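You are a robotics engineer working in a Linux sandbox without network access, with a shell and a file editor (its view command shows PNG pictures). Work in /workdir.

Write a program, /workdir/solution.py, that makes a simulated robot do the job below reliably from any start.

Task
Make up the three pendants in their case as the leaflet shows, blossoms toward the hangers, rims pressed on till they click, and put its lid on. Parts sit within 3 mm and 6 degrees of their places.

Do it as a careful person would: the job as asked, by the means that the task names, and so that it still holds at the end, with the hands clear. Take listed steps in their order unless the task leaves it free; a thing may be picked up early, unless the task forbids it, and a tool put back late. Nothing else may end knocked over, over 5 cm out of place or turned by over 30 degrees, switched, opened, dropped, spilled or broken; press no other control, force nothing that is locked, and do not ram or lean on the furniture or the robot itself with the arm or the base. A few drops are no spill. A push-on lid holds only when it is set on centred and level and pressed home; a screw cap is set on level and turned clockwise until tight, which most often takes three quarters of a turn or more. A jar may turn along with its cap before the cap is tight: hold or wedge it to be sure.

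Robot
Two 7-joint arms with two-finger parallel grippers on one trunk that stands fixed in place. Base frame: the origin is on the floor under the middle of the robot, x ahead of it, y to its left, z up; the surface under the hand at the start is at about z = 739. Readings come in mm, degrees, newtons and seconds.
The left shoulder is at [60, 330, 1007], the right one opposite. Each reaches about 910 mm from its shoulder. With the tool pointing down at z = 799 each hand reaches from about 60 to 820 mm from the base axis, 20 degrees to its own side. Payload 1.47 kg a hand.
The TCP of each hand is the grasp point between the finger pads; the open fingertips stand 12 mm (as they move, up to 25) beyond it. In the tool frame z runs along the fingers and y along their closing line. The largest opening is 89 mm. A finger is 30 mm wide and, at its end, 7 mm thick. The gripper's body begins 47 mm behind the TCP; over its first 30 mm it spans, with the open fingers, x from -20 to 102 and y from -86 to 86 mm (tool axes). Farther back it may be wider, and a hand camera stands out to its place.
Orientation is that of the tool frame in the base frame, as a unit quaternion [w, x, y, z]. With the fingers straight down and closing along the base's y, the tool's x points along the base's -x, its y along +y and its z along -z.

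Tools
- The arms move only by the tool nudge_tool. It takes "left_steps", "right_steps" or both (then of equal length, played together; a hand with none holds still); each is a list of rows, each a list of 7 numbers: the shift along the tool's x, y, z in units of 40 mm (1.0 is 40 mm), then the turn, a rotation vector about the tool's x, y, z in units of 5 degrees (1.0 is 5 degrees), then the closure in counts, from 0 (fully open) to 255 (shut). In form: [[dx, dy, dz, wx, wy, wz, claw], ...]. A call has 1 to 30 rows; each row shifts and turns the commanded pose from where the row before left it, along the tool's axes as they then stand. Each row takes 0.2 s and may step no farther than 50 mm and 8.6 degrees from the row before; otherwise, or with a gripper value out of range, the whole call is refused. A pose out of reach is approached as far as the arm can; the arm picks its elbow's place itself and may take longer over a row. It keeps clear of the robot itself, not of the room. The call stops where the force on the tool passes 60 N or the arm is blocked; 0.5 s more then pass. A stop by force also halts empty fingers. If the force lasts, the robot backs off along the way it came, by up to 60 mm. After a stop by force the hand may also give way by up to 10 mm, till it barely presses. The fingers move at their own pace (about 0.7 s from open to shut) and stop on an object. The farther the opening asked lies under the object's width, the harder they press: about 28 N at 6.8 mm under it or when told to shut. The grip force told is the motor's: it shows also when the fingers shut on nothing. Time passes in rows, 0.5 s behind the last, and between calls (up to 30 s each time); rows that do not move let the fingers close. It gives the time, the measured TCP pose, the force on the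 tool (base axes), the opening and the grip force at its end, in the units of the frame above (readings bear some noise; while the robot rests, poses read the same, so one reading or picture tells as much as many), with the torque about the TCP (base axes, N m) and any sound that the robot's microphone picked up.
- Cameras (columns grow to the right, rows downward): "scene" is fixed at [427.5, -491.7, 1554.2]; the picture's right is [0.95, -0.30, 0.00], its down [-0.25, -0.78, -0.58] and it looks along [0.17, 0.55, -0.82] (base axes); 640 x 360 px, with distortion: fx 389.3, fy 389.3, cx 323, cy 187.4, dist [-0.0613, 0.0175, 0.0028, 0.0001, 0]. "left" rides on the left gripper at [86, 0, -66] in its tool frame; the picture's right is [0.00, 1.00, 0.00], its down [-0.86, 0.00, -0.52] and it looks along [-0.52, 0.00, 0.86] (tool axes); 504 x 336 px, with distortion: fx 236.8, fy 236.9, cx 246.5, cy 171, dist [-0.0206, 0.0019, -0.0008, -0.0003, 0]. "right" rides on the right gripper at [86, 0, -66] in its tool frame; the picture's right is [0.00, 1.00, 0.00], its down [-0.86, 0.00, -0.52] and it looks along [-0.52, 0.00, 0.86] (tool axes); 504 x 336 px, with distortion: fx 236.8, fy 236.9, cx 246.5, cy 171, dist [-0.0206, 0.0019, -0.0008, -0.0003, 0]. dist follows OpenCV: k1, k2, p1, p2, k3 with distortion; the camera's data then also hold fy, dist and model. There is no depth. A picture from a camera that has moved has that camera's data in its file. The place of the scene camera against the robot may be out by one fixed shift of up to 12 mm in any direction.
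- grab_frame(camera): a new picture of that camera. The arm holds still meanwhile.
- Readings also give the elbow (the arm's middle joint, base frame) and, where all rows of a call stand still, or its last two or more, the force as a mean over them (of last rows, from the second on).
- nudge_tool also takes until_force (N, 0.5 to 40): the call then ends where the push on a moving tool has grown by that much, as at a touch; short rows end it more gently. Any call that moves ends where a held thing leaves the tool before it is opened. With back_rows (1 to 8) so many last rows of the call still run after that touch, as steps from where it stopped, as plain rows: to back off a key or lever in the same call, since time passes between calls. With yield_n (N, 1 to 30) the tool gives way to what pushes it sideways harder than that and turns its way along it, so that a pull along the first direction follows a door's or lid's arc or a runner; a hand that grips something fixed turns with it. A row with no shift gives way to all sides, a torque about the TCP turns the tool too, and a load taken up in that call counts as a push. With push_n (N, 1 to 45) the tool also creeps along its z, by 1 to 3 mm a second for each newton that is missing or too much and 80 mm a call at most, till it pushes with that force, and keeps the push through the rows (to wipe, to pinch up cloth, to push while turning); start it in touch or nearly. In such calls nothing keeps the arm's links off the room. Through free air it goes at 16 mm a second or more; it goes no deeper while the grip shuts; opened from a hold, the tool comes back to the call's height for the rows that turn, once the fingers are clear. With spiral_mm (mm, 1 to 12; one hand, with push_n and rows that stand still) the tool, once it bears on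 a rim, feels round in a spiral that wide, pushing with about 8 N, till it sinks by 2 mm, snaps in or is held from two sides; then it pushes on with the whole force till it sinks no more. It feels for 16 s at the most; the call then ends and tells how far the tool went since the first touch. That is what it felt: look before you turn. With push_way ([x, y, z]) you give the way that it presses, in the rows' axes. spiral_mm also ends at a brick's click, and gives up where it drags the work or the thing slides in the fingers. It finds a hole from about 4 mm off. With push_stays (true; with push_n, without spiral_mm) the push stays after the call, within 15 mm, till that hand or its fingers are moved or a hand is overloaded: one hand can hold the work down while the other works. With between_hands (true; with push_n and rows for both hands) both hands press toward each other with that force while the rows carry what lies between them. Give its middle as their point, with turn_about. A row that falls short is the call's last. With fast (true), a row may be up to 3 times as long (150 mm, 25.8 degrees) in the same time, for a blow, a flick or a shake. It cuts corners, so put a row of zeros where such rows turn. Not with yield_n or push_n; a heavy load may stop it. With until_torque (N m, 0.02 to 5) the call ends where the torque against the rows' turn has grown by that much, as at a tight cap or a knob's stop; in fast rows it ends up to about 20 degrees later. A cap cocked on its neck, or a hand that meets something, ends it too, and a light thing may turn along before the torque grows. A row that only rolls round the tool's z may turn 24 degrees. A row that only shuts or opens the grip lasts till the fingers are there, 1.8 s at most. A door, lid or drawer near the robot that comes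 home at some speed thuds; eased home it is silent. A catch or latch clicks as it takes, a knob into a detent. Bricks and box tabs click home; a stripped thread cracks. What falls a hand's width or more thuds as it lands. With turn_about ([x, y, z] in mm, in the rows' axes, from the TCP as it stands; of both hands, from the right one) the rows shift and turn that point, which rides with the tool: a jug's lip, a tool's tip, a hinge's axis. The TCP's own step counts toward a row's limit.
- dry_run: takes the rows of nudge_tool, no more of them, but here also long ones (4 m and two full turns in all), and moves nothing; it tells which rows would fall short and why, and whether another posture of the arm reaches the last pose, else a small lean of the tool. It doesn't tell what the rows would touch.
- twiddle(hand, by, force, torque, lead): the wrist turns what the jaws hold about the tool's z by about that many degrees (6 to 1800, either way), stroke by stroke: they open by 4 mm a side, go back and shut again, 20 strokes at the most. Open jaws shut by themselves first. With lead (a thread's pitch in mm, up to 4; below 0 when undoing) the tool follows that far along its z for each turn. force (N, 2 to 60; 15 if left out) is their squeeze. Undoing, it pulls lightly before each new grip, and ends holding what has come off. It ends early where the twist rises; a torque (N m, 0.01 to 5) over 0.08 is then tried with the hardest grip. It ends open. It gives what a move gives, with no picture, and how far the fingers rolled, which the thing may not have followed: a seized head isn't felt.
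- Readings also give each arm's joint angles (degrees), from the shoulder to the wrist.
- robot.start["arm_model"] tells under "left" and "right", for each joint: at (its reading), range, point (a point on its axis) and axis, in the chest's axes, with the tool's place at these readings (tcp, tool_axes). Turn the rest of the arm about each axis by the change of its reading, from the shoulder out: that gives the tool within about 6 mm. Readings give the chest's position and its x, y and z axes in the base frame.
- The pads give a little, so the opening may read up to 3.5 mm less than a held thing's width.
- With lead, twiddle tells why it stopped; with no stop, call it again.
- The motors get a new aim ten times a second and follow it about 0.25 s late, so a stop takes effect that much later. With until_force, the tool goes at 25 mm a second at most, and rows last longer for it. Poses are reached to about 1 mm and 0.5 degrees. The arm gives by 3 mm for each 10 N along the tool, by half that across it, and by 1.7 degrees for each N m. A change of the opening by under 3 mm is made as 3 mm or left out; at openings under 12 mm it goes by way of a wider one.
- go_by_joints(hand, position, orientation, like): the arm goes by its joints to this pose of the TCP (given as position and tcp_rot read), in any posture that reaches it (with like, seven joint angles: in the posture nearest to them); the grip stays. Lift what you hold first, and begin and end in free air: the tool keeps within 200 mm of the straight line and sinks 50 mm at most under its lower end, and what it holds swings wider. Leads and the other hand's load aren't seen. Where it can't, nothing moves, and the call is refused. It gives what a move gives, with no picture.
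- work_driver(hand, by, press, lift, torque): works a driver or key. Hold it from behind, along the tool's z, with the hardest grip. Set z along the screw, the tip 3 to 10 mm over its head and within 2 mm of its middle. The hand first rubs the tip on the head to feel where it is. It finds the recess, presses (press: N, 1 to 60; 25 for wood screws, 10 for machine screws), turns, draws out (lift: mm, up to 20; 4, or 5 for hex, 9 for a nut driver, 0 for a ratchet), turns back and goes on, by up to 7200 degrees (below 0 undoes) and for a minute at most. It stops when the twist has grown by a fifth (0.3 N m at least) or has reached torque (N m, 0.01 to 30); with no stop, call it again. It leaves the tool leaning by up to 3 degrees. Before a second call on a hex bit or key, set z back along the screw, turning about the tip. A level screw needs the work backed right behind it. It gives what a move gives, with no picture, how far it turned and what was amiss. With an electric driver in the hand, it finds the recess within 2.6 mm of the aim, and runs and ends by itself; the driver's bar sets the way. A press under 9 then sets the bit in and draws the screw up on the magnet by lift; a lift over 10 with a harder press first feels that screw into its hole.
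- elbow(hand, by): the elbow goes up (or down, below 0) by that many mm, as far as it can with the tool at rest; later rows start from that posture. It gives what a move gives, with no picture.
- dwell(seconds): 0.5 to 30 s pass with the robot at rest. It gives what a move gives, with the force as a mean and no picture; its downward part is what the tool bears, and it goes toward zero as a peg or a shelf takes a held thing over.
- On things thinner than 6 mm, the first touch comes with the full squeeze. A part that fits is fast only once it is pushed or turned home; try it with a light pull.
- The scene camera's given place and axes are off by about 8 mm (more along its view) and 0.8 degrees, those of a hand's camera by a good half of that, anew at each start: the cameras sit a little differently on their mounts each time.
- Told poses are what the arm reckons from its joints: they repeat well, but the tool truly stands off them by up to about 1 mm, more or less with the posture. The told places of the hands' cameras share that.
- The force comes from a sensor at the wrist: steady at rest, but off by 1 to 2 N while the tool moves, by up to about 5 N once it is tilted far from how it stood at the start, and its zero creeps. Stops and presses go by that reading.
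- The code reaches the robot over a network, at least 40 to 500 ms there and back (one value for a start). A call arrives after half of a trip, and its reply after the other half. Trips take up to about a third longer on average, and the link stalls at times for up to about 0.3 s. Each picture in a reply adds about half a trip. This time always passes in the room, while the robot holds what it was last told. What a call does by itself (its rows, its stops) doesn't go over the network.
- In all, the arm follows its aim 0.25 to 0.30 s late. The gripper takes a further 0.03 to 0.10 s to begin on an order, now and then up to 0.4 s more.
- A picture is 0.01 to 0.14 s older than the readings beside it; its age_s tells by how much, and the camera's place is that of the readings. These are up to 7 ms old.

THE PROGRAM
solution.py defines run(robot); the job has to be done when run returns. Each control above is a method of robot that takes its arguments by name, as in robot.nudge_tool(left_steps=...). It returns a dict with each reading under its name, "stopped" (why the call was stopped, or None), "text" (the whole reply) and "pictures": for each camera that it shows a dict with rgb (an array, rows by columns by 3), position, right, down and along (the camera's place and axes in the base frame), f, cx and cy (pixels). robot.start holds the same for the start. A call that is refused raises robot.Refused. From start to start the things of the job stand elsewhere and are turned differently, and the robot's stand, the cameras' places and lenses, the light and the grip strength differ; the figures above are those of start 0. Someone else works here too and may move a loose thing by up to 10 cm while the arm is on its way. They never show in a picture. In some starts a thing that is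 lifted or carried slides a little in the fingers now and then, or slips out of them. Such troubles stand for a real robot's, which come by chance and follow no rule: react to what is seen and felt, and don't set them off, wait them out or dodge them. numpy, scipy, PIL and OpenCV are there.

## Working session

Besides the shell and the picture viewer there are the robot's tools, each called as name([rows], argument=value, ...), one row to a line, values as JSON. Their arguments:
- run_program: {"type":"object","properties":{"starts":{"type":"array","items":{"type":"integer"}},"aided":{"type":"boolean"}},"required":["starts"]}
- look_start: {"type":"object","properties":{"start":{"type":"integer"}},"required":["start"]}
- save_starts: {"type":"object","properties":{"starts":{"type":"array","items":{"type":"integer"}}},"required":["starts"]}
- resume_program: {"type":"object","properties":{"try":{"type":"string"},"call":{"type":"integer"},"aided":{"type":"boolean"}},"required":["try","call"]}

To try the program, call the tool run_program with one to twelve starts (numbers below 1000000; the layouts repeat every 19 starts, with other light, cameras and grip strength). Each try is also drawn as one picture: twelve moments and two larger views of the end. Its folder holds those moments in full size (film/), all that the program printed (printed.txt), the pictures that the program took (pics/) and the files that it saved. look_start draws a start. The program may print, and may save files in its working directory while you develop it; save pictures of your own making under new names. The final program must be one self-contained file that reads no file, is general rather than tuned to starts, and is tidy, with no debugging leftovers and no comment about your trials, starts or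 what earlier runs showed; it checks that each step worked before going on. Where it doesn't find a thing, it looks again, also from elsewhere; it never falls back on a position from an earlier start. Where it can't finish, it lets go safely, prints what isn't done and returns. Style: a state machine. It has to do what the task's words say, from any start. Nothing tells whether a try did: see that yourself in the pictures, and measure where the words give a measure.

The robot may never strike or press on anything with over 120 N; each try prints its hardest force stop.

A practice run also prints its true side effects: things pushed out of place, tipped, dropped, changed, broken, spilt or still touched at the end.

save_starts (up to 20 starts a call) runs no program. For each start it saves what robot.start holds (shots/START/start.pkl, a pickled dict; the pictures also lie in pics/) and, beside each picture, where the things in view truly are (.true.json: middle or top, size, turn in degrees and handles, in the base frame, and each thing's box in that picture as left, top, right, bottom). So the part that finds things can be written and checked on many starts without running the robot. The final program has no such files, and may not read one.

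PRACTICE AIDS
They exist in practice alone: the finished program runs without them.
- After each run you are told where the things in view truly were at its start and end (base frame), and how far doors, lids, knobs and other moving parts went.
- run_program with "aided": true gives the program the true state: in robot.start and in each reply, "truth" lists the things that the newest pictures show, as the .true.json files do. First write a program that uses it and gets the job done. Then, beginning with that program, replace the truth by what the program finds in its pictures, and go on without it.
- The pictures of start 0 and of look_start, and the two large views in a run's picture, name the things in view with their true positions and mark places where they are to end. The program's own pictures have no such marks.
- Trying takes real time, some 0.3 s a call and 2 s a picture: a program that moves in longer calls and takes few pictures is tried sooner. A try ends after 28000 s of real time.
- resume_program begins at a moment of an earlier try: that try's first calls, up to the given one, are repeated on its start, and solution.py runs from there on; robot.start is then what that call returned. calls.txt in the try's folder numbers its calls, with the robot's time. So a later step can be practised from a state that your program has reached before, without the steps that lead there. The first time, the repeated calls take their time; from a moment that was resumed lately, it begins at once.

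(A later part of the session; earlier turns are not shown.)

```bash
cd /workdir/dev && cat p4.py dbg.py lg.py sh.py t9.py
```

```text
# --------------------------------------------------------- the state machine

class State(enum.Enum):
    SURVEY = enum.auto()
    CALIBRATE = enum.auto()
    FIND = enum.auto()
    CHOOSE = enum.auto()
    LOOK = enum.auto()
    PICK = enum.auto()
    SET_DOWN = enum.auto()
    AIM = enum.auto()
    INSERT = enum.auto()
    PRESS = enum.auto()
    CHECK = enum.auto()
    RECOVER = enum.auto()
    FINISH = enum.auto()
    END = enum.auto()


class Job:
    """Each state is a method of that name, which gives the next state or raises a Setback."""
    MOST_SETBACKS = 3
    LOOK_OPENING = 66.0
    # Where the TCP stands for the survey: x, and y toward the arm's own side.
    SURVEY = ((370, 340), (540, 340), (710, 340), (710, 110), (540, 110), (370, 110))
    # Views for the calibration: wrist roll, pitch, and the case's middle in the tool frame.
    CALIBRATION = ((0, 0, (20, 0, 130)), (0, 0, (10, 45, 72)), (0, 0, (10, -45, 72)),
                   (0, 28, (0, 0, 100)), (60, 0, (25, 0, 72)), (120, 0, (25, 0, 72)),
                   (120, -22, (10, 0, 80)), (-60, 20, (10, 0, 100)), (-120, 0, (25, 0, 72)),
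                   (-120, -22, (10, 0, 80)))
    # How far over its seat a thing first meets what it goes into.
    ENTRY = {"setting": FENCE_TOP, "glass": 4.6, "rim": 4.2, "lid": 6.6}

    def __init__(self, robot):
        self.robot, readings = robot, dict(robot.start)
        self.arms = [Arm(robot, name, readings) for name in ("left", "right")]
        self.table = Table(739.0)
        self.planner = Planner(self.table, self.arms)
        self.sightings = {arm: [] for arm in self.arms}
        self.calibrated, self.views, self.setbacks = False, [], 0
        self.arm = self.thing = self.plan = self.held = self.goal = None

    def run(self):
        state = State.SURVEY
        while state is not State.END:
            try:
                state = getattr(self, state.name.lower())()
            except (Setback, self.robot.Refused) as setback:
                print(f"{state.name.lower()}: {setback}")
                self.setbacks += 1
                state = State.END if state is State.FINISH else State.RECOVER
        undone = [str(thing) for thing in self.table.things if not thing.done]
        print("Not done: " + ", ".join(undone) if undone else "The pendants are made up and the lid is on.")

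    # ---- moves that several states use

    def park(self, arm):
        """Up, and out of the other arm's way."""
        place = np.array([330, 470 * arm.side, self.table.z + 240])
        if length(arm.pose.p - place) > 20:
            arm.claw = arm.counts(self.LOOK_OPENING)
            if arm.pose.p[2] < self.table.z + 180:
                arm.move(arm.in_reach(arm.aim.at_z(self.table.z + 190)))
            arm.swing(Pose.tool(place, arm.outward(place)))

    def take_turn(self, arm):
        for other in self.arms:
            if other is not arm:
                self.park(other)
        self.arm = arm

    def travel(self, goal):
        """Up, across and down again, no higher than what lies between demands."""
        arm, options = self.arm, []
        points = hand_points(arm.opening if self.held else max(arm.opening, self.LOOK_OPENING))
        if self.held:
            points = np.r_[points, self.table.body(self.thing, self.held)]
        for height in (20, 45, 60, 115, 160):
            ends = [arm.in_reach(pose.raised(max(self.table.z + height - pose(points)[:, 2].min(), 0)))
                    for pose in (arm.aim, goal)]
            swept = np.vstack([pose(points) for pose in arm.line(*ends, 12.0)])
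            risk = self.table.risk(swept, [self.thing] if self.held else [])
            options.append((-risk - height / 40, ends))
        arm.move(*best(options)[1], goal, step=30.0 if self.held else 45.0)

    def lookout(self, tool, point, height):
        """A pose over tool, with the fingertips this high, from which the camera looks down on a point."""
        pose = tool.raised(height - lowest_tip(tool, self.LOOK_OPENING))
        off = at_height((point - pose([86, 0, -66]))[:2], 0)
        return self.arm.in_reach(pose.moved(off * max(1 - 52 / length(off), 0)))

    def refind_case(self, view, hidden_by=()):
        """Bring the case's pose up to date from a close view."""
        table = self.table
        edges, hidden = scaled(case_edges(), table.scale), table.placed_bodies() + list(hidden_by)
        found = []
        for radius, step, turns in ((4, 1.0, (-2, -1, 0, 1, 2)), (104, 1.6, (0,))):
            _, pose = search(edges, table.case.at_z(table.z), [view], radius, step, turns, hidden_by)
            score, pose = fit(edges, pose, [view], (3, 0.5, 0, 2), hidden_by=hidden)
            found.append((score - 0.05 * len(found), pose))
        score, pose = best(found)
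        if score < 0.3:
            raise Setback("the case is not where it was")
        moved, table.case = length(pose.p - table.case.p), pose
        return moved

    def refind_held(self, view):
        """Measure how the thing sits in the fingers."""
        thing, table = self.thing, self.table
        edges = table.edges(thing, seated=thing.kind == "lid")
        turns = (-4, -2, 0, 2, 4) if thing.period or thing.kind == "setting" else (0,)
        _, pose = search(edges, view.tool @ self.held, [view], 2.4, 0.6, turns)
        score, pose = fit(edges, pose, [view], (2, 0.3, 0.5, 5 if len(turns) > 1 else 0))
        if score < 0.2:
            raise Setback(f"the {thing} does not sit right in the fingers")
        if not thing.period and thing.kind == "glass":
            shown, turned = table.read_marks(thing, pose, [view])
            pose = turned if shown > 0.5 else pose
        self.held = view.tool.inverse @ pose

    def release(self):
        arm, self.held = self.arm, None
        arm.grip(arm.opening + 8)
        arm.move(arm.aim.raised(24), step=13.0)

    # ---- states

    def survey(self):
        """Pictures of the whole table, each time from slightly different places."""
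        shift = rotation(z=137 * self.setbacks) @ [30 * min(self.setbacks, 1), 0, 0]
        self.views = []
        for arm in self.arms:
            self.take_turn(arm)
            self.park(arm)
            arm.claw = arm.counts(0)
            for x, y in self.SURVEY:
                place = np.array([x, y * arm.side, self.table.z + 175]) + shift
                arm.move(arm.in_reach(Pose.tool(place, 180, 15)))
                self.views.append(arm.look())
        if not self.table.find_case(self.views):
            raise Setback("the case was not found")
        return State.FIND if self.calibrated else State.CALIBRATE

    def calibrate(self):
        """See the case from all round with each camera; that also gives table height and scale."""
        table = self.table
        for arm in [arm for arm in self.arms[::-1] if not self.sightings[arm]]:
            self.take_turn(arm)
            arm.claw = arm.counts(0)
            series, middle = [], table.case([0, 0, FELT_TOP])
            for roll, pitch, where in self.CALIBRATION:
                pose = Pose.tool(middle, arm.outward(middle) + roll * arm.side, pitch)
                pose = arm.in_reach(pose @ Pose(np.negative(where)))
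                arm.move(*([] if series else [arm.in_reach(pose.at_z(table.z + 175))]), pose)
                view = arm.look()
                score, pose = sight_case(table.case, view, 100)
                if score < 0.3 or length((pose.p - table.case.p)[:2]) > 28:
                    raise Setback("the case is not where it was")
                series.append((view, pose))
            self.sightings[arm] = series
        table.z, table.scale, error = calibrate(list(self.sightings.values()))
        if error > 1.0:
            self.sightings = {arm: [] for arm in self.arms}
            raise Setback("the views of the case disagree")
        self.calibrated = True
        view, _ = self.sightings[self.arm][-2]
        table.case = table.case.at_z(table.z)
        self.refind_case(view)
        return State.FIND

    def find(self):
        self.table.find_things(self.views)
        return State.CHOOSE

    def choose(self):
        """The next thing in the leaflet's order: settings, glasses, rims, lid."""
        waiting = [thing for thing in self.table.things if not thing.done]
        if not waiting:
            return State.FINISH
        ready = [thing for thing in waiting if thing.kind == waiting[0].kind and thing.pose]
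        if not ready:
            raise Setback(f"the {waiting[0]} was not found")
        self.thing = ready[self.setbacks % len(ready)]
        self.plan = self.planner.choose(self.thing)
        return State.LOOK

    def look(self):
        """A close look at the thing, from over its grip."""
        table, thing, plan = self.table, self.thing, self.plan
        self.take_turn(plan.arm)
        self.arm.claw = self.arm.counts(self.LOOK_OPENING)
        height = max(table.z + 55, thing.pose.p[2] + thing.top + (55 if thing is table.lid else 25))
        self.travel(self.lookout(thing.pose @ plan.grip, thing.pose.p, height))
        view, expected = self.arm.look(), thing.pose
        if thing is table.lid:
            edges = table.edges(thing)
            _, pose = search(edges, expected, [view], 5, 1.0, np.arange(-3, 3.1, 0.5))
            score, pose = fit(edges, pose, [view], (3, 0.3, 0, 3))
        else:
            readings = table.identify(expected.p, [view], 4.8)
            score, pose = best(readings)
            seen = table.parts[[r[0] for r in readings].index(score)]
            if score > 0.3 and seen is not thing and not seen.done:
                thing.pose, seen.pose = seen.pose, pose
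                self.setbacks += 0.25
                return State.CHOOSE
            score, pose = readings[table.parts.index(thing)]
            if thing.kind == "setting":
                _, pose = fit(table.edges(thing), pose, [view], (1, 0.3, 0, 3), (1.5, 1, 1))
        if score < 0.25:
            raise Setback(f"the {thing} is not where it was")
        if thing.kind in ("rim", "lid"):
            turn = pose.yaw - expected.yaw
            pose = pose.turned(wrap(turn, thing.period or 1e-6) - turn)
        thing.pose = pose
        return State.PICK if abs(wrap(pose.yaw - expected.yaw)) < 12 else State.CHOOSE

    def pick(self):
        table, thing, plan, arm = self.table, self.thing, self.plan, self.arm
        tool, opening = thing.pose @ plan.grip, plan.width + Planner.SPARE_OPENING
        clearance = self.planner.clearance(thing, plan.grip)
        floor = LID_TOP * table.scale if thing is table.lid else 0.0
        contact = tool.raised(thing.pose.p[2] + floor - lowest_tip(tool, opening))
        arm.claw = arm.counts(opening)
        over = contact.raised(KNOB_TOP - LID_TOP + 5 if thing is table.lid else thing.top + 4)
        arm.move(over.at_z(max(arm.aim.p[2] - 25, over.p[2])), over, step=20.0)
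        arm.touch(contact.p[2] - 3.5)
        error = arm.pose.p[2] - contact.p[2]
        if error > 3.5:
            raise Setback(f"the fingers met something over the {thing}")
        arm.move(tool.raised(error))
        arm.grip(0)
        if abs(arm.opening - plan.width) > 3.5:
            raise Setback(f"the fingers did not close on the {thing}")
        self.held = arm.pose.inverse @ thing.pose
        self.held = self.held.moved([0, -self.held.p[1], 0])
        arm.move(arm.aim.raised(6), arm.aim.raised(20), step=8.0)
        self.refind_held(arm.look())
        return State.SET_DOWN if plan.spot else State.AIM

    def set_down(self):
        """Leave the thing on the table, where it can be taken with a better grip."""
        arm, tool = self.arm, self.plan.spot @ self.held.inverse
        self.travel(tool.raised(20))
        arm.move(tool.raised(7), step=10.0)
        arm.touch(tool.p[2] - 4)
        pose = arm.pose @ self.held
        self.thing.pose = Pose.level([*pose.p[:2], self.table.z], pose.yaw)
        self.release()
        return State.CHOOSE

    def aim(self):
        """Carry the thing to beside its seat, and see both in one picture."""
        table, thing, arm = self.table, self.thing, self.arm
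        for _ in range(3):
            seat = table.seat(thing)
            tool = seat.turned(self.plan.turn) @ self.held.inverse
            hover = tool.raised(table.z + FELT_TOP + 32 - seat.p[2])
            off = at_height((seat.p - hover([86, 0, -66]))[:2], 0)
            if thing is table.lid:
                way = rotation(z=hover.yaw) @ [1, 0, 0]
                self.travel(arm.in_reach(hover.moved(way * 85)))
            else:
                self.travel(arm.in_reach(hover.moved(off * (1 - 40 / length(off)))))
            view = arm.look()
            self.refind_held(view)
            hidden = [table.body(thing, view.tool @ self.held)]
            if self.refind_case(view, hidden) < 10:
                break
        self.goal = table.seat(thing)
        if thing.kind in ("glass", "rim"):
            setting = table.parts[list(SHAPES).index(thing.form)]
            edges = table.edges(setting, seated=True)
            _, pose = fit(edges, table.seat(setting), [view], (1, 0.1, 0, 2), (1.5, 1, 1), hidden)
            if length(pose.p - table.seat(setting).p) < 2:
                self.goal = pose.at_z(self.goal.p[2])
        return State.INSERT

    def insert(self):
        """Lower the thing by feel; if it lands on an edge, feel round until it goes in."""
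        thing, arm = self.thing, self.arm
        tool = self.goal.turned(self.plan.turn) @ self.held.inverse
        over = tool.raised(self.ENTRY[thing.kind] + 3)
        arm.move(over.at_z(arm.aim.p[2]), over.raised(4), over, step=15.0)
        arm.touch(tool.p[2] - 3)
        if arm.pose.p[2] - tool.p[2] > self.ENTRY[thing.kind] / 2:
            arm.push(20 if thing.kind == "rim" else 10, spiral_mm=2.5)
        self.release()
        return State.PRESS if thing.kind in ("rim", "lid") else State.CHECK

    def press(self):
        """Press a rim home with both fingertips, or the lid by its knob."""
        table, thing, arm = self.table, self.thing, self.arm
        if thing is table.lid:
            opening, top, yaw = 0.0, KNOB_TOP, arm.outward(self.goal.p)
        else:
            opening, top, yaw = self.plan.width - 10, thing.top, arm.aim.yaw
        tool = Pose.tool(self.goal([0, 0, top * table.scale + fingertip(opening)]), yaw)
        arm.claw = arm.counts(opening)
        arm.move(tool.raised(max(arm.aim.p[2] - tool.p[2], 10)), tool.raised(7), step=10.0)
        arm.touch(tool.p[2] - 4)
        arm.push(45, rows=10)
        arm.move(tool.raised(20), step=10.0)
        return State.CHECK

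    def check(self):
        """See that the thing sits in its place."""
        table, thing, arm = self.table, self.thing, self.arm
        arm.claw = arm.counts(self.LOOK_OPENING)
        arm.move(self.lookout(arm.aim, self.goal.p, table.z + (95 if thing is table.lid else 62)))
        view, seat = arm.look(), self.goal.turned(self.plan.turn)
        edges = table.edges(thing, seated=True)
        score, pose = fit(edges, seat, [view], (2, 2, 3, 4))
        thing.pose, thing.done = pose, True
        return State.CHOOSE

    def recover(self):
        """Let go of what is held, get clear, and look the table over again."""
        arm = self.arm
        if self.held and arm.opening > 8:
            arm.touch(arm.aim.p[2] - 60)
        if self.held or arm.opening > 8:
            self.held = None
            arm.grip(arm.opening + 8)
        arm.move(arm.in_reach(arm.aim.raised(40)))
        return State.SURVEY if self.setbacks < self.MOST_SETBACKS else State.FINISH

    def finish(self):
        for arm in self.arms:
            self.park(arm)
        return State.END


def run(robot):
    Job(robot).run()


# ======== development instrumentation
import pickle, time, traceback, builtins
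LOG = open('log.txt', 'w'); SHOTS = []; TRUTH = {}; CTX = {'state': '', 'job': None, 'calls': 0}
def log(*a):
    LOG.write(' '.join(str(x) for x in a) + '\n'); LOG.flush()
def r1(x, n=1): return np.round(np.asarray(x, float), n).tolist()
def print(*a): builtins.print(*a); log('PRINT', *a)
def tname(t): return 'glazed case lid' if t.kind == 'lid' else f"{t.form} " + dict(setting='brass setting', glass='picture glass', rim='bronze rim')[t.kind]
def terr(t, pose):
    q = TRUTH.get(tname(t))
    if not q or pose is None: return None
    c = np.array(q['centre'][:2]) - (rotation(z=q['yaw']) @ [0, 6.2, 0])[:2] * (t.kind == 'setting')
    return r1(pose.p[:2] - c), r1(pose.p[2] - q['foot_top_z'][0]), r1(wrap(pose.yaw - q['yaw'], 360 if t.kind in ('setting', 'glass') else t.period or 1e-3)), 'tilt', r1(pose.tilt), q['tilt']
class Spy:
    def __init__(s, r): s.r, s.start, s.Refused = r, r.start, r.Refused
    def __getattr__(s, n):
        def f(**k):
            o = getattr(s.r, n)(**k); CTX['calls'] += 1
            for t in o.get('truth') or []: TRUTH[t['name']] = t
            if n != 'grab_frame':
                h = k.get('hand') or ('left' if 'left_steps' in k else 'right')
                opt = {a: b for a, b in k.items() if a in ('until_force', 'push_n', 'spiral_mm')}
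                known = ('stopped', 'text', 'clock', 'pictures', 'truth', 'chest')
                extra = {a: b for a, b in o.items() if not a.startswith(known + ('left', 'right'))}
                log('   ', CTX['calls'], o['clock'], n[:2], h[0], len(k.get(h + '_steps', [])), opt or '', o[h + '_position'], 'F', o[h + '_wrist_force'], ('T', o[h + '_torque']) if opt else '', 'w', o[h + '_grip_width'], 'q', [round(a) for a in o[h + '_joint angles']], (o['stopped'] or '')[:150], extra or '')
                if 'push_n' in k or 'hear' in o['text'] or 'sound' in o['text']: log('      TEXT', ' | '.join(l for l in o['text'].split('\n') if not l.startswith(('left', 'right', 'chest', 'truth')))[:700])
            return o
        return f
_look = Arm.look
def look(self):
    v = _look(self); j = CTX['job']
    SHOTS.append(dict(v.picture, tag=CTX['state'], thing=str(j.thing), hand=self.name, p=v.tool.p, R=v.tool.R, width=v.opening, mount=self.mount, held=j.held and (j.held.p, j.held.R), truth=list(TRUTH.values()), z=j.table.z, scale=j.table.scale, case=j.table.case and (j.table.case.p, j.table.case.R)))
    log('    shot', len(SHOTS) - 1)
    return v
Arm.look = look
_fit = fit
def fit(edges, pose, views, slack, *a, **k):
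    s, p = _fit(edges, pose, views, slack, *a, **k)
    import sys
    who = sys._getframe(1).f_code.co_name
    if who not in ('identify', 'sight_case'): log('    fit', who, round(s, 2), r1(p.p, 2), 'yaw', r1(p.yaw), 'tilt', r1(p.tilt), 'moved', r1(p.p - pose.p, 2), r1(wrap(p.yaw - pose.yaw)))
    return s, p
_sight = sight_case
def sight_case(*a):
    s, p = _sight(*a); log('    sight', round(s, 2), r1(p.p), r1(p.yaw)); return s, p
_cal = calibrate
def calibrate(series):
    o = _cal(series); log('    calib', r1(o, 3), [r1(s[0][0].mount, 2) for s in series]); return o
_ident = Table.identify
def identify(self, place, views, radius):
    o = _ident(self, place, views, radius); log('    ident', r1(place, 0), ' '.join('%s%s%2d' % (p.kind[0], p.form[0], 100 * s) for p, (s, _) in zip(self.parts, o))); return o
Table.identify = identify
def wrap_state(name):
    f = getattr(Job, name)
    def g(self):
        CTX['state'], CTX['job'] = name, self; t0 = time.process_time()
        log('==', name, self.thing)
        o = f(self); t = self.thing
        if name == 'find':
            for x in self.table.things: log('    found', x, x.done, terr(x, x.pose))
        if name == 'choose' and o is State.LOOK:
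            p = self.plan; log('    plan', t, p.arm.name, 'roll', round(p.arm.roll(t.pose @ p.grip)), 'grip', round(p.grip.yaw), 'tilt', round(p.grip.tilt), 'turn', p.turn, 'spot', p.spot and r1(p.spot.p, 0))
        if name in ('look', 'check'): log('    ERR', name, t, terr(t, t.pose))
        if name in ('pick', 'aim'): log('    ERR held', t, terr(t, self.arm.pose @ self.held), r1(self.held.p, 2))
        if name == 'aim': log('    goal', r1(self.goal.p, 2), 'tool', r1((self.goal.turned(self.plan.turn) @ self.held.inverse).p, 2))
        if name == 'check' and TRUTH.get('pendant case') and TRUTH.get(tname(t)):
            c = TRUTH['pendant case']; self.table.case, keep = Pose.level([*c['centre'][:2], c['foot_top_z'][0]], c['yaw']), self.table.case
            log('    TRUE seat-minus-thing', t, terr(t, self.table.seat(t)), TRUTH[tname(t)]['foot_top_z'], 'case', c['centre'], c['yaw']); self.table.case = keep
        if time.process_time() - t0 > 3: log('    cpu', round(time.process_time() - t0, 1))
        return o
    setattr(Job, name, g)
for s_ in State:
    if s_ is not State.END: wrap_state(s_.name.lower())
def run(robot):
    try: Job(Spy(robot)).run()
    except Exception: print(traceback.format_exc()[-900:])
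    pickle.dump(SHOTS, open('shots.pkl', 'wb'))
import sys,re
# usage: lg.py run_dir from_regex [n] [-c]
d=sys.argv[1]; L=open(f'/workdir/runs/{d}/log.txt').read().split('\n')
pat=sys.argv[2] if len(sys.argv)>2 else '.'; n=int(sys.argv[3]) if len(sys.argv)>3 else 80
i=next((i for i,l in enumerate(L) if re.search(pat,l)),0)
k=0
for l in L[i:]:
    l=re.sub(r'\{"(left|right) joints allow.*?\](, |\})?','{',l).rstrip('{ ')
    l=re.sub(r'stopped in row (\d+) \(\w+ hand\): the force on the tool changed[^{]*',r'TOUCH\1 ',l)
    if '-q' not in sys.argv: l=re.sub(r' q \[.*?\]','',l)
    if '-c' in sys.argv and re.match(r'\s+(\d+ |shot|sight)',l) and 'stopped' not in l: continue
    print(l.strip()[:260]); k+=1
    if k>=n: break
import sys,pickle,cv2
from mos import mosaic
S=pickle.load(open(f'/workdir/runs/{sys.argv[1]}/shots.pkl','rb'))
ims=[]
for i in sys.argv[3:]:
    im=S[int(i)]['rgb'][...,::-1].copy(); cv2.putText(im,f"{i} {S[int(i)]['tag']} {S[int(i)]['thing']}",(4,330),0,0.5,(0,255,255),1); ims.append(im)
mosaic(ims,int(sys.argv[2]),'/workdir/view/a.png')
import pickle,prog
from prog import *
def load(d): return pickle.load(open(f'../runs/{d}/shots.pkl','rb'))
def mk(s,m=None): return View(s,Pose(s['p'],s['R']),s['width'],s['mount'] if m is None else m)
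if __name__=='__main__':
  for fl in (6,3,1.5,0.5):
    def edge_field(image, valid):
        gx, gy = (g - blur(g, 2.5) for g in gradients(image))
        xx, yy, xy = (blur(product.sum(2), 0.7) for product in (gx * gx, gy * gy, gx * gy))
        total = cv2.dilate(xx + yy, np.ones((3, 3))) + fl * np.median((xx + yy)[valid]) + 0.3
        return np.dstack([xx - yy, 2 * xy, xx + yy]) / total[..., None]
    prog.edge_field=edge_field
    for d,ids in (('007_start3',(12,17,22,23,27)),('007_start4',(16,23,27))):
        S=load(d); o=[]
        for i in ids:
            s=S[i]; v=mk(s,np.zeros(6)); c=Pose(*s['case'])
            a=sight_case(c,v,24); b=max(sight_case(c@Pose([x,0,0]),v,24)[0] for x in (-67,67)); f=sight_case(c.turned(180),v,24)[0]
            o.append('%.2f/%.2f/%.2f'%(a[0],b,f))
        print(fl,d,*o, np.round(a[1].p,1))
```

run_program(starts=[3,4], aided=true)

```text
start 3: the program ran to its end; ended at 550 s after 250 calls; force stops 0; side effects: none; picture: runs/008_start3/film.png
truly, at the start (base frame, mm): pendant case middle [569.0, -35.0, 759.0], turned -87.0 degrees; oval brass setting middle [426.0, -101.0, 751.0], turned -54.0 degrees; oval picture glass middle [453.0, 14.0, 753.0], turned 25.0 degrees; round brass setting middle [311.0, -235.0, 751.0], turned 172.0 degrees; round picture glass middle [604.0, 199.0, 753.0], turned 55.0 degrees; square brass setting middle [424.0, 96.0, 751.0], turned -26.0 degrees; square picture glass middle [694.0, 160.0, 753.0], turned -120.0 degrees; glazed case lid middle [692.0, -13.0, 770.0], turned -85.0 degrees; oval bronze rim middle [704.0, -319.0, 752.0], turned 90.0 degrees; round bronze rim middle [643.0, -253.0, 752.0], turned 39.0 degrees; square bronze rim middle [674.0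, 243.0, 752.0], turned -130.0 degrees; red tape gun middle [594.0, 424.0, 776.0], turned 6.0 degrees
truly, at the end (base frame, mm): glazed case lid middle [692.0, -13.0, 770.0], turned -85.0 degrees; purple painted pane middle [551.0, -494.0, 797.0], turned -89.0 degrees; blue painted pane middle [592.0, -493.0, 797.0], turned -89.0 degrees; red painted pane middle [634.0, -492.0, 797.0], turned -89.0 degrees; red tape gun middle [594.0, 424.0, 776.0], turned 6.0 degrees; pane rack middle [613.0, -493.0, 760.0], turned -89.0 degrees; yellow painted pane middle [675.0, -491.0, 797.0], turned -89.0 degrees
truly, parts that move: brown carton right bottom flap turns from 90 (shut) to 0 (open) degrees: -0 at the start, -0 to -0 on the way, -0 at the end; brown carton back bottom flap turns from 90 (shut) to 0 (open) degrees: 0 at the start, 0 to 0 on the way, 0 at the end; brown carton right wall turns from 90 (shut) to 0 (open) degrees: 2 at the start, 2 to 2 on the way, 2 at the end; brown carton right top flap turns from 90 (shut) to 0 (open) degrees: -0 at the start, -0 to -0 on the way, -0 at the end; brown carton back top flap turns from 90 (shut) to 0 (open) degrees: 0 at the start, 0 to 0 on the way, 0 at the end; brown carton back wall turns from 90 (shut) to 0 (open) degrees: 178 at the start, 178 to 178 on the way, 178 at the end
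press: the right arm did not get there (stopped in row 4 (right hand): the held thing left the tool; the commanded pose is now the measured one)
press: the right arm did not get there (fell short)
recover: the right arm did not get there (fell short)
Not done: oval rim, round rim, square rim, lid

start 4: the program ran to its end; ended at 476 s after 247 calls; force stops 0; side effects: none; picture: runs/008_start4/film.png
truly, at the start (base frame, mm): pendant case middle [595.0, -38.0, 751.0], turned -93.0 degrees; oval brass setting middle [610.0, 281.0, 743.0], turned -100.0 degrees; oval picture glass middle [473.0, -207.0, 744.0], turned 83.0 degrees; round brass setting middle [391.0, -303.0, 743.0], turned 93.0 degrees; round picture glass middle [665.0, 162.0, 744.0], turned -19.0 degrees; square brass setting middle [497.0, 77.0, 743.0], turned 74.0 degrees; square picture glass middle [558.0, 168.0, 744.0], turned -31.0 degrees; glazed case lid middle [733.0, -104.0, 762.0], turned -79.0 degrees; oval bronze rim middle [479.0, -283.0, 743.0], turned -173.0 degrees; round bronze rim middle [661.0, -318.0, 743.0], turned -35.0 degrees; square bronze rim middle [790.0, 237.0, 743.0], turned 23.0 degrees; purple painted pane middle [524.0, -466.0, 789.0], turned -95.0 degrees; blue painted pane middle [565.0, -470.0, 789.0], turned -95.0 degrees; red painted pane middle [606.0, -473.0, 789.0], turned -95.0 degrees; yellow painted pane middle [647.0, -477.0, 789.0], turned -95.0 degrees; pane rack middle [585.0, -471.0, 752.0], turned -95.0 degrees
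truly, at the end (base frame, mm): pendant case middle [597.0, -37.0, 751.0], turned -94.0 degrees; oval picture glass middle [596.0, 28.0, 769.0], turned -93.0 degrees; round picture glass middle [592.0, -36.0, 769.0], turned -93.0 degrees; square brass setting middle [593.0, -103.0, 763.0], turned -95.0 degrees; square picture glass middle [587.0, -102.0, 769.0], turned -96.0 degrees; glazed case lid middle [733.0, -104.0, 762.0], turned -79.0 degrees; oval bronze rim middle [596.0, 29.0, 769.0], turned 88.0 degrees; round bronze rim middle [592.0, -36.0, 769.0], turned -6.0 degrees; square bronze rim middle [790.0, 237.0, 743.0], turned 23.0 degrees; purple painted pane middle [524.0, -466.0, 789.0], turned -95.0 degrees; blue painted pane middle [565.0, -470.0, 789.0], turned -95.0 degrees; red painted pane middle [606.0, -473.0, 789.0], turned -95.0 degrees; pane rack middle [585.0, -471.0, 752.0], turned -95.0 degrees; yellow painted pane middle [647.0, -477.0, 789.0], turned -95.0 degrees; lantern base middle [576.0, -636.0, 800.0], turned -95.0 degrees; red tape gun middle [666.0, 442.0, 768.0], turned 0.0 degrees
truly, parts that move: brown carton right bottom flap turns from 90 (shut) to 0 (open) degrees: -0 at the start, -0 to -0 on the way, -0 at the end; brown carton right top flap turns from 90 (shut) to 0 (open) degrees: -0 at the start, -0 to -0 on the way, -0 at the end; brown carton right wall turns from 90 (shut) to 0 (open) degrees: 2 at the start, 2 to 2 on the way, 2 at the end
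press: the right arm did not get there (stopped in row 4 (right hand): the held thing left the tool; the commanded pose is now the measured one)
press: the right arm did not get there (fell short)
recover: the right arm did not get there (fell short)
Not done: oval rim, round rim, square rim, lid
```

```bash
cd /workdir/dev && python lg.py 008_start4 '== find' 330 -c | cut -c1-200
```

```text
== find None
fit find_things 0.5 [736.66, -102.27, 738.36] yaw 100.8 tilt 0.0 moved [0.66, 0.23, 0.03] 0.8
fit find_things 0.11 [279.97, -281.66, 738.32] yaw 90.2 tilt 0.0 moved [3.97, 0.34, -0.02] 0.2
fit find_things 0.21 [275.8, -147.41, 738.07] yaw 85.0 tilt 0.0 moved [-0.2, -2.41, -0.26] 0.0
ident [661.0, -318.0, 738.0] so34 sr36 ss28 go14 gr13 gs10 ro51 rr70 rs42
ident [398.0, -303.0, 738.0] so51 sr67 ss43 go14 gr19 gs12 ro28 rr32 rs22
ident [479.0, -282.0, 738.0] so41 sr37 ss29 go15 gr13 gs11 ro69 rr50 rs38
ident [664.0, 162.0, 738.0] so15 sr19 ss14 go41 gr67 gs36 ro18 rr19 rs15
ident [604.0, 282.0, 738.0] so63 sr46 ss42 go17 gr13 gs11 ro31 rr27 rs22
ident [791.0, 236.0, 738.0] so30 sr29 ss40 go12 gr12 gs15 ro40 rr39 rs65
ident [472.0, -206.0, 738.0] so18 sr14 ss14 go72 gr41 gs35 ro21 rr18 rs14
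ident [503.0, 76.0, 738.0] so40 sr42 ss65 go12 gr12 gs18 ro22 rr24 rs28
ident [220.0, -190.0, 738.0] so10 sr 3 ss 5 go 2 gr 1 gs 4 ro12 rr 5 rs 9
ident [557.0, 167.0, 738.0] so12 sr13 ss17 go36 gr35 gs67 ro17 rr17 rs19
ident [864.0, -255.0, 738.0] so26 sr25 ss21 go12 gr11 gs12 ro34 rr34 rs31
ident [809.0, 407.0, 738.0] so29 sr21 ss17 go13 gr 9 gs 9 ro40 rr29 rs24
ident [822.0, -579.0, 738.0] so27 sr19 ss20 go11 gr 7 gs10 ro30 rr22 rs23
ident [585.0, -40.0, 759.0] so28 sr27 ss23 go 7 gr 6 gs 6 ro40 rr41 rs32
ident [867.0, 93.0, 738.0] so19 sr17 ss19 go 6 gr 6 gs 9 ro25 rr23 rs29
ident [541.0, -439.0, 738.0] so17 sr13 ss15 go 6 gr 5 gs 7 ro21 rr21 rs26
found oval setting False ([0.0, -0.0], -1.0, -0.9, 'tilt', 0.0, 0)
found round setting False ([0.2, -0.3], -0.7, -0.0, 'tilt', 0.0, 0)
found square setting False ([-0.3, 1.4], -0.7, -0.0, 'tilt', 0.0, 0)
found oval glass False ([-0.3, 0.6], -0.5, -0.3, 'tilt', 0.0, 0)
found round glass False ([-0.5, -0.1], -0.6, -1.0, 'tilt', 0.0, 0)
found square glass False ([-0.3, -0.4], -0.3, 0.2, 'tilt', 0.0, 0)
found oval rim False ([0.4, 0.5], 0.1, -1.2, 'tilt', 0.0, 0)
found round rim False ([-0.1, 0.1], -0.1, -0.0, 'tilt', 0.0, 0)
found square rim False ([0.7, -0.5], -0.4, 0.2, 'tilt', 0.0, 0)
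found lid False ([3.7, 1.7], -0.6, -0.2, 'tilt', 0.0, 0)
cpu 9.6
== choose None
plan oval setting left roll -6 grip -90 tilt 0 turn 0 spot None
== look oval setting
ident [604.0, 282.0, 738.0] so50 sr33 ss29 go14 gr10 gs 8 ro22 rr17 rs15
fit look 0.45 [603.29, 281.59, 737.87] yaw -101.0 tilt 0.0 moved [-0.07, 0.07, -0.08] 1.0
ERR look oval setting ([-0.6, -0.5], -1.1, -1.0, 'tilt', 0.0, 0)
== pick oval setting
fit refind_held 0.45 [602.98, 281.73, 758.11] yaw -100.5 tilt 0.6 moved [-0.12, -0.15, 0.15] 0.6
ERR held oval setting ([0.1, -0.3], -0.9, -0.5, 'tilt', 0.6, 0) [-0.86, 0.17, 28.38]
== aim oval setting
fit refind_held 0.47 [547.81, 31.21, 790.76] yaw -93.5 tilt 0.1 moved [0.43, -0.26, 0.05] -0.3
fit refind_case 0.66 [595.71, -37.9, 738.73] yaw -93.5 tilt 0.0 moved [-0.04, 0.02, 0.4] -0.0
fit refind_case 0.66 [595.71, -37.9, 738.73] yaw -93.5 tilt 0.0 moved [-0.04, 0.02, 0.4] -0.0
ERR held oval setting ([-1.0, -0.1], -0.2, -0.5, 'tilt', 0.1, 1) [-1.05, -0.16, 28.33]
goal [594.06, 28.31, 759.51] tool [594.62, 28.12, 787.86]
== insert oval setting
== check oval setting
fit check 0.52 [594.76, 27.92, 759.73] yaw -93.1 tilt 0.8 moved [0.7, -0.4, 0.22] 0.4
ERR check oval setting ([1.0, -0.4], 0.7, -0.1, 'tilt', 0.8, 0)
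TRUE seat-minus-thing oval setting ([-1.0, -0.1], 0.8, 0.0, 'tilt', 0.0, 0) [759.0, 767.0] case [595.0, -38.0, 751.0] -93.0
== choose oval setting
plan round setting right roll -2 grip 90 tilt 0 turn 0 spot None
== look round setting
ident [397.0, -303.0, 738.0] so41 sr59 ss37 go11 gr17 gs10 ro22 rr24 rs17
fit look 0.52 [397.36, -302.42, 739.02] yaw 92.4 tilt 0.0 moved [0.14, 0.01, 0.28] -0.6
ERR look round setting ([0.2, 0.3], 0.0, -0.6, 'tilt', 0.0, 0)
== pick round setting
fit refind_held 0.42 [396.97, -302.08, 759.06] yaw 91.1 tilt 0.6 moved [0.03, -0.22, 0.24] -1.5
ERR held round setting ([0.8, 0.6], 1.1, -1.9, 'tilt', 0.6, 0) [-0.0, -0.38, 26.64]
== aim round setting
fit refind_held 0.38 [634.36, -38.8, 790.31] yaw -92.7 tilt 0.6 moved [-0.12, 0.27, -0.04] -1.3
fit refind_case 0.61 [595.39, -37.16, 738.25] yaw -93.4 tilt 0.0 moved [-0.32, -0.26, -0.09] 0.1
fit refind_case 0.61 [595.39, -37.16, 738.25] yaw -93.4 tilt 0.0 moved [-0.32, 0.74, -0.09] 0.1
ERR held round setting ([-0.4, 1.1], 0.3, -1.7, 'tilt', 0.6, 1) [0.12, -0.12, 26.69]
goal [589.77, -36.83, 759.03] tool [589.86, -36.76, 785.72]
== insert round setting
== check round setting
fit check 0.42 [589.88, -36.36, 759.22] yaw -91.8 tilt 0.8 moved [0.11, 0.47, 0.19] 1.6
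ERR check round setting ([0.1, 0.4], 0.2, 0.2, 'tilt', 0.8, 0)
TRUE seat-minus-thing round setting ([-0.4, -0.9], 0.8, -1.0, 'tilt', 0.0, 0) [759.0, 767.0] case [595.0, -38.0, 751.0] -93.0
== choose round setting
plan square setting right roll 121 grip -90 tilt 0 turn 0 spot None
== look square setting
ident [503.0, 77.0, 738.0] so33 sr30 ss48 go 8 gr 7 gs15 ro14 rr16 rs21
fit look 0.42 [502.57, 75.82, 738.19] yaw 71.1 tilt 0.0 moved [-0.07, -0.04, -0.06] 0.9
ERR look square setting ([-0.4, 0.5], -0.8, -2.9, 'tilt', 0.0, 0)
== pick square setting
fit refind_held 0.39 [501.8, 76.28, 757.84] yaw 73.9 tilt 0.3 moved [0.24, 0.59, 0.05] 0.8
ERR held square setting ([-0.1, 1.1], -0.2, 0.9, 'tilt', 0.3, 0) [0.59, -0.12, 28.06]
== aim square setting
fit refind_held 0.42 [539.09, -97.99, 790.72] yaw -94.1 tilt 0.3 moved [0.05, -0.05, 0.18] 1.4
fit refind_case 0.66 [595.49, -37.25, 738.38] yaw -93.3 tilt 0.0 moved [0.09, -0.09, 0.04] 0.1
fit refind_case 0.66 [595.49, -37.25, 738.38] yaw -93.3 tilt 0.0 moved [0.09, -0.09, 0.04] 0.1
ERR held square setting ([-0.7, 0.6], -0.3, -0.1, 'tilt', 0.3, 0) [0.04, -0.01, 27.88]
goal [586.05, -102.8, 759.16] tool [586.0, -102.96, 787.03]
== insert square setting
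== check square setting
fit check 0.52 [586.2, -103.3, 760.31] yaw -93.9 tilt 7.3 moved [0.15, -0.5, 1.15] -0.6
ERR check square setting ([-0.6, 0.2], 1.3, 1.1, 'tilt', 7.3, 0)
TRUE seat-minus-thing square setting ([-0.9, -0.1], 0.8, 2.0, 'tilt', 0.0, 0) [759.0, 767.0] case [595.0, -38.0, 751.0] -93.0
== choose square setting
plan oval glass left roll -135 grip -90 tilt 0 turn 0 spot None
== look oval glass
ident [473.0, -206.0, 738.0] so17 sr11 ss 9 go66 gr34 gs31 ro16 rr13 rs11
ERR look oval glass ([-0.5, 0.1], -0.5, -0.3, 'tilt', 0.0, 0)
== pick oval glass
fit refind_held 0.59 [473.14, -206.81, 758.35] yaw 83.1 tilt 0.1 moved [0.11, 0.16, 0.0] 0.4
ERR held oval glass ([0.1, 0.2], -0.7, 0.1, 'tilt', 0.1, 0) [-0.76, 0.24, 28.55]
== aim oval glass
fit refind_held 0.55 [546.37, 32.05, 791.75] yaw -93.0 tilt 0.4 moved [-0.44, 0.07, -0.0] 0.4
fit refind_case 0.6 [595.52, -38.09, 738.46] yaw -93.5 tilt 0.0 moved [0.03, 0.16, 0.12] -0.2
fit refind_case 0.6 [595.52, -38.09, 738.46] yaw -93.5 tilt 0.0 moved [0.03, 0.76, 0.12] -0.2
fit aim 0.53 [594.47, 27.9, 759.26] yaw -93.2 tilt 0.0 moved [0.55, -0.23, 0.02] 0.3
ERR held oval glass ([-0.6, 0.1], -0.3, 0.0, 'tilt', 0.4, 0) [-1.21, 0.19, 28.56]
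goal [594.47, 27.9, 762.69] tool [595.66, 27.95, 791.25]
== insert oval glass
== check oval glass
fit check 0.64 [594.5, 28.38, 762.68] yaw -94.1 tilt 1.4 moved [0.02, 0.49, -0.01] -1.0
ERR check oval glass ([-0.5, 0.4], -0.3, -0.1, 'tilt', 1.4, 0)
TRUE seat-minus-thing oval glass ([-1.2, 0.2], 0.2, 1.0, 'tilt', 0.0, 0) [763.0, 775.0] case [596.0, -38.0, 751.0] -93.0
== choose oval glass
plan round glass left roll 41 grip -135 tilt 0 turn 0 spot None
== look round glass
ident [664.0, 162.0, 738.0] so13 sr18 ss12 go38 gr63 gs30 ro16 rr17 rs13
ERR look round glass ([-0.3, -0.0], -0.1, -0.5, 'tilt', 0.0, 0)
== pick round glass
fit refind_held 0.52 [664.75, 162.07, 758.57] yaw -19.5 tilt 0.0 moved [0.0, -0.12, 0.02] 0.0
ERR held round glass ([-0.2, 0.1], 0.6, 0.5, 'tilt', 0.0, 0) [-0.05, 0.11, 27.73]
== aim round glass
fit refind_held 0.45 [560.51, -2.19, 791.19] yaw -93.2 tilt 0.1 moved [0.15, 0.28, 0.01] 0.0
fit refind_case 0.63 [595.88, -37.87, 738.34] yaw -93.6 tilt 0.0 moved [0.36, 0.22, -0.0] -0.0
fit refind_case 0.63 [595.88, -37.87, 738.34] yaw -93.6 tilt 0.0 moved [0.36, 0.22, -0.0] -0.0
fit aim 0.5 [590.09, -37.04, 759.13] yaw -92.7 tilt 0.0 moved [-0.17, 0.48, 0.01] 0.9
ERR held round glass ([0.5, -0.2], 0.2, 0.3, 'tilt', 0.1, 0) [-0.15, -0.19, 27.72]
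goal [590.09, -37.04, 762.56] tool [590.05, -37.3, 790.28]
== insert round glass
== check round glass
fit check 0.66 [590.08, -37.27, 764.2] yaw -92.7 tilt 1.9 moved [-0.0, -0.23, 1.63] 0.0
ERR check round glass ([0.1, -0.3], 1.2, 0.3, 'tilt', 1.9, 0)
TRUE seat-minus-thing round glass ([0.4, -0.7], 0.2, 0.0, 'tilt', 0.0, 0) [763.0, 775.0] case [596.0, -38.0, 751.0] -93.0
== choose round glass
plan square glass left roll -13 grip 180 tilt 0 turn 0 spot None
== look square glass
ident [558.0, 168.0, 739.0] so11 sr12 ss18 go31 gr32 gs72 ro13 rr12 rs16
ERR look square glass ([-0.2, -0.3], -0.2, 0.0, 'tilt', 0.0, 0)
== pick square glass
fit refind_held 0.48 [558.14, 167.32, 758.62] yaw -31.1 tilt 0.2 moved [0.03, 0.23, 0.01] -0.1
ERR held square glass ([1.1, -0.7], 1.6, -0.1, 'tilt', 0.2, 0) [0.55, -0.01, 28.08]
== aim square glass
fit refind_held 0.51 [590.04, -58.01, 789.81] yaw -92.1 tilt 0.3 moved [-0.06, 0.14, -0.21] 0.9
fit refind_case 0.58 [596.07, -37.65, 738.46] yaw -93.5 tilt 0.0 moved [0.19, 0.21, 0.13] 0.0
fit refind_case 0.58 [596.07, -37.65, 738.46] yaw -93.5 tilt 0.0 moved [0.19, 0.21, 0.13] 0.0
fit aim 0.54 [586.29, -103.28, 759.25] yaw -94.4 tilt 0.0 moved [-0.08, -0.12, 0.0] -0.8
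ERR held square glass ([0.0, -1.0], 1.8, 0.9, 'tilt', 0.3, 0) [0.98, -0.57, 28.29]
goal [586.29, -103.28, 762.69] tool [585.83, -102.4, 790.98]
== insert square glass
== check square glass
fit check 0.74 [585.84, -102.64, 763.23] yaw -95.9 tilt 1.8 moved [-0.45, 0.65, 0.54] -1.5
ERR check square glass ([-0.2, 0.4], 0.2, -0.9, 'tilt', 1.8, 0)
TRUE seat-minus-thing square glass ([0.9, -0.6], 0.2, 2.0, 'tilt', 0.0, 0) [763.0, 775.0] case [596.0, -38.0, 751.0] -93.0
== choose square glass
plan oval rim right roll 89 grip -90 tilt 0 turn 0 spot None
== look oval rim
ident [479.0, -282.0, 739.0] so21 sr19 ss12 go10 gr 8 gs 7 ro47 rr26 rs23
ERR look oval rim ([-0.1, 0.7], 0.1, 0.3, 'tilt', 0.0, 0)
== pick oval rim
fit refind_held 0.48 [478.08, -282.28, 758.27] yaw 6.2 tilt 0.2 moved [-0.11, -0.08, -0.25] -1.1
ERR held oval rim ([0.1, 0.7], 0.3, -0.8, 'tilt', 0.2, 0) [0.03, -0.12, 27.33]
== aim oval rim
fit refind_held 0.47 [547.87, 30.66, 791.24] yaw -92.9 tilt 0.1 moved [0.14, -0.17, -0.23] 0.9
fit refind_case 0.64 [595.67, -37.21, 738.32] yaw -93.4 tilt 0.0 moved [-0.4, 0.44, -0.02] 0.2
fit refind_case 0.64 [595.67, -37.21, 738.32] yaw -93.4 tilt 0.0 moved [-0.4, 0.44, -0.02] 0.2
fit aim 0.48 [593.93, 29.03, 759.08] yaw -93.7 tilt 0.0 moved [0.01, 0.04, -0.02] -0.3
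ERR held oval rim ([-0.1, 0.7], 0.2, 0.1, 'tilt', 0.1, 0) [-0.41, 0.06, 27.56]
goal [593.93, 29.03, 762.94] tool [594.42, 29.05, 790.5]
== insert oval rim
== press oval rim
TEXT clock: 380.8 | heard: snap
193 382.7 nu r 4  [595.3, 29.3, 798.1] F [0.4, 0.2, 1.8]  w 23.9 stopped in row 4 (right hand): the held thing left the tool; the commanded pose is now the measured one
PRINT press: the right arm did not get there (stopped in row 4 (right hand): the held thing left the tool; the commanded pose is now the measured one)
== recover oval rim
== survey oval rim
fit <genexpr> 0.7 [596.79, -35.75, 734.73] yaw -93.5 tilt 0.5 moved [0.09, -5.25, 12.22] -1.5
fit <genexpr> 0.7 [596.78, -35.75, 734.74] yaw -93.5 tilt 0.5 moved [0.78, 0.25, -3.6] -1.5
fit <genexpr> 0.7 [596.78, -35.75, 734.74] yaw -93.5 tilt 0.5 moved [0.44, -1.5, 4.31] -1.5
fit <genexpr> 0.62 [596.72, -35.55, 735.27] yaw 86.4 tilt 1.0 moved [1.07, 4.2, -10.98] 1.4
fit <genexpr> 0.62 [596.72, -35.55, 735.26] yaw 86.4 tilt 1.0 moved [0.72, 0.45, -3.07] -1.6
fit <genexpr> 0.62 [596.72, -35.55, 735.26] yaw 86.4 tilt 1.0 moved [0.37, -1.3, 4.84] -1.6
fit <genexpr> 0.37 [592.67, -100.58, 736.03] yaw -93.5 tilt 0.4 moved [0.21, 1.76, 13.52] 1.5
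fit <genexpr> 0.37 [592.66, -100.59, 736.05] yaw -93.5 tilt 0.4 moved [0.66, 1.41, -2.29] 1.5
fit <genexpr> 0.36 [592.9, -96.61, 736.17] yaw -93.6 tilt 0.8 moved [-1.33, -2.44, 5.74] -1.6
fit <genexpr> 0.33 [592.51, -102.68, 736.1] yaw 86.4 tilt 0.6 moved [0.05, -2.34, 13.59] 1.4
fit <genexpr> 0.35 [592.63, -101.14, 736.01] yaw 86.4 tilt 0.6 moved [0.63, -1.14, -2.33] 1.4
fit <genexpr> 0.35 [592.78, -97.87, 736.18] yaw 86.5 tilt 0.6 moved [0.55, 0.3, 5.76] 1.5
fit <genexpr> 0.4 [600.48, 25.52, 736.07] yaw -93.7 tilt 0.6 moved [-1.16, -1.63, -10.36] 1.3
fit <genexpr> 0.4 [600.48, 25.51, 736.05] yaw -93.7 tilt 0.6 moved [-1.52, -0.49, -2.28] 1.3
fit <genexpr> 0.43 [599.93, 16.98, 736.19] yaw -93.7 tilt 0.7 moved [-0.44, 2.13, 5.95] 1.3
fit <genexpr> 0.31 [598.17, 17.56, 716.24] yaw 86.0 tilt 4.5 moved [-0.91, 3.01, 2.19] 1.0
fit <genexpr> 0.41 [600.13, 20.05, 736.23] yaw 86.4 tilt 0.8 moved [-0.23, 3.2, 5.99] 1.4
fit <genexpr> 0.41 [600.01, 19.44, 736.31] yaw 86.3 tilt 1.0 moved [0.01, -0.56, -2.03] 1.3
fit <genexpr> 0.15 [550.28, 480.57, 773.42] yaw -7.3 tilt 2.0 moved [-1.69, 5.33, 2.72] -4.3
fit <genexpr> 0.24 [570.85, 500.22, 737.29] yaw -5.1 tilt 0.2 moved [2.85, 8.22, -1.04] -5.1
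fit <genexpr> 0.13 [561.36, 474.0, 720.8] yaw -1.9 tilt 1.0 moved [1.35, -1.38, -1.35] 1.1
fit <genexpr> 0.17 [568.66, 483.19, 770.44] yaw 176.2 tilt 0.8 moved [0.69, 5.95, -0.26] -3.8
fit <genexpr> 0.14 [562.21, 473.11, 718.4] yaw 176.6 tilt 1.3 moved [2.19, -2.27, -3.75] -0.4
fit <genexpr> 0.14 [562.12, 476.31, 716.7] yaw 175.1 tilt 0.2 moved [1.1, -6.76, 2.63] -1.9
== find oval rim
fit find_things 0.53 [732.3, -103.02, 739.38] yaw 101.1 tilt 0.0 moved [-0.7, -0.52, 1.04] 0.1
fit find_things 0.29 [580.36, 377.24, 735.04] yaw 175.0 tilt 0.0 moved [-3.64, 3.24, -3.29] 0.0
fit find_things 0.17 [274.06, -254.85, 738.33] yaw 89.9 tilt 0.0 moved [-0.44, -0.85, -0.01] -0.1
ident [661.0, -317.0, 738.0] so33 sr32 ss25 go11 gr12 gs 7 ro46 rr62 rs39
ident [790.0, 236.0, 738.0] so27 sr25 ss37 go10 gr10 gs13 ro38 rr37 rs58
ident [814.0, 402.0, 738.0] so28 sr23 ss16 go10 gr 8 gs 6 ro34 rr29 rs30
ident [836.0, -432.0, 738.0] so24 sr18 ss18 go 9 gr 8 gs 8 ro39 rr25 rs32
ident [687.0, 477.0, 738.0] so15 sr17 ss13 go 9 gr12 gs 7 ro19 rr21 rs15
ident [571.0, -586.0, 738.0] so15 sr12 ss15 go 5 gr 5 gs 7 ro24 rr18 rs22
ident [220.0, -180.0, 738.0] so13 sr 6 ss 5 go 6 gr 2 gs 4 ro18 rr 9 rs 9
ident [626.0, -591.0, 738.0] so16 sr12 ss14 go 8 gr 6 gs 9 ro23 rr18 rs29
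ident [819.0, -573.0, 738.0] so21 sr20 ss17 go 7 gr 8 gs 9 ro27 rr20 rs30
ident [577.0, -550.0, 738.0] so15 sr15 ss19 go 6 gr 5 gs 9 ro14 rr17 rs19
found oval setting True ([-0.0, -0.3], 0.7, -1.1, 'tilt', 0.8, 0)
found round setting True ([-0.9, 0.4], 0.2, 0.2, 'tilt', 0.8, 0)
found square setting True ([-0.6, -0.8], 1.3, 1.1, 'tilt', 7.3, 0)
found oval glass True ([-0.5, 0.4], -0.3, -1.1, 'tilt', 1.4, 0)
found round glass True ([-0.9, -1.3], 1.2, 0.3, 'tilt', 1.9, 0)
found square glass True ([-1.2, -0.6], 0.2, 0.1, 'tilt', 1.8, 0)
found oval rim False ([242.7, -463.4], -25.7, -60.3, 'tilt', 0.0, 0)
found round rim False ([-0.0, 0.3], -0.3, 0.0, 'tilt', 0.0, 0)
found square rim False ([0.6, -0.6], -0.6, 0.2, 'tilt', 0.0, 0)
found lid False ([-0.7, 1.0], 0.4, 0.1, 'tilt', 0.0, 0)
cpu 5.5
== choose oval rim
plan round rim right roll -1 grip 180 tilt 0 turn 120 spot None
== look round rim
ident [661.0, -318.0, 739.0] so24 sr25 ss20 go10 gr12 gs 7 ro32 rr48 rs23
ERR look round rim ([0.0, 0.6], -0.1, -0.0, 'tilt', 0.0, 0)
== pick round rim
fit refind_held 0.29 [661.31, -317.95, 759.06] yaw 0.0 tilt 0.4 moved [-0.01, 0.25, -0.28] 0.0
ERR held round rim ([0.3, 1.0], 0.1, 0.0, 'tilt', 0.4, 0) [0.41, -0.25, 26.64]
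== aim round rim
fit refind_held 0.51 [550.31, -56.15, 790.85] yaw 26.1 tilt 0.5 moved [-0.33, 0.24, -0.01] 0.0
fit refind_case 0.6 [596.71, -36.45, 738.37] yaw -93.5 tilt 0.0 moved [-0.07, 0.31, 0.03] 0.1
fit refind_case 0.6 [596.71, -36.45, 738.37] yaw -93.5 tilt 0.0 moved [-0.07, -0.69, 0.03] 0.1
fit aim 0.42 [590.92, -36.45, 759.16] yaw -91.0 tilt 0.0 moved [-0.17, -0.34, 0.01] 2.4
ERR held round rim ([0.3, 0.8], 0.8, 0.0, 'tilt', 0.5, 1) [-0.05, -0.07, 26.66]
goal [590.92, -36.45, 762.99] tool [590.93, -36.42, 789.65]
== insert round rim
TEXT clock: 453.3 | heard: snap | TOUCH9
== press round rim
TEXT clock: 463.3
PRINT press: the right arm did not get there (fell short)
== recover round rim
PRINT recover: the right arm did not get there (fell short)
== recover round rim
== finish round rim
PRINT Not done: oval rim, round rim, square rim, lid
```

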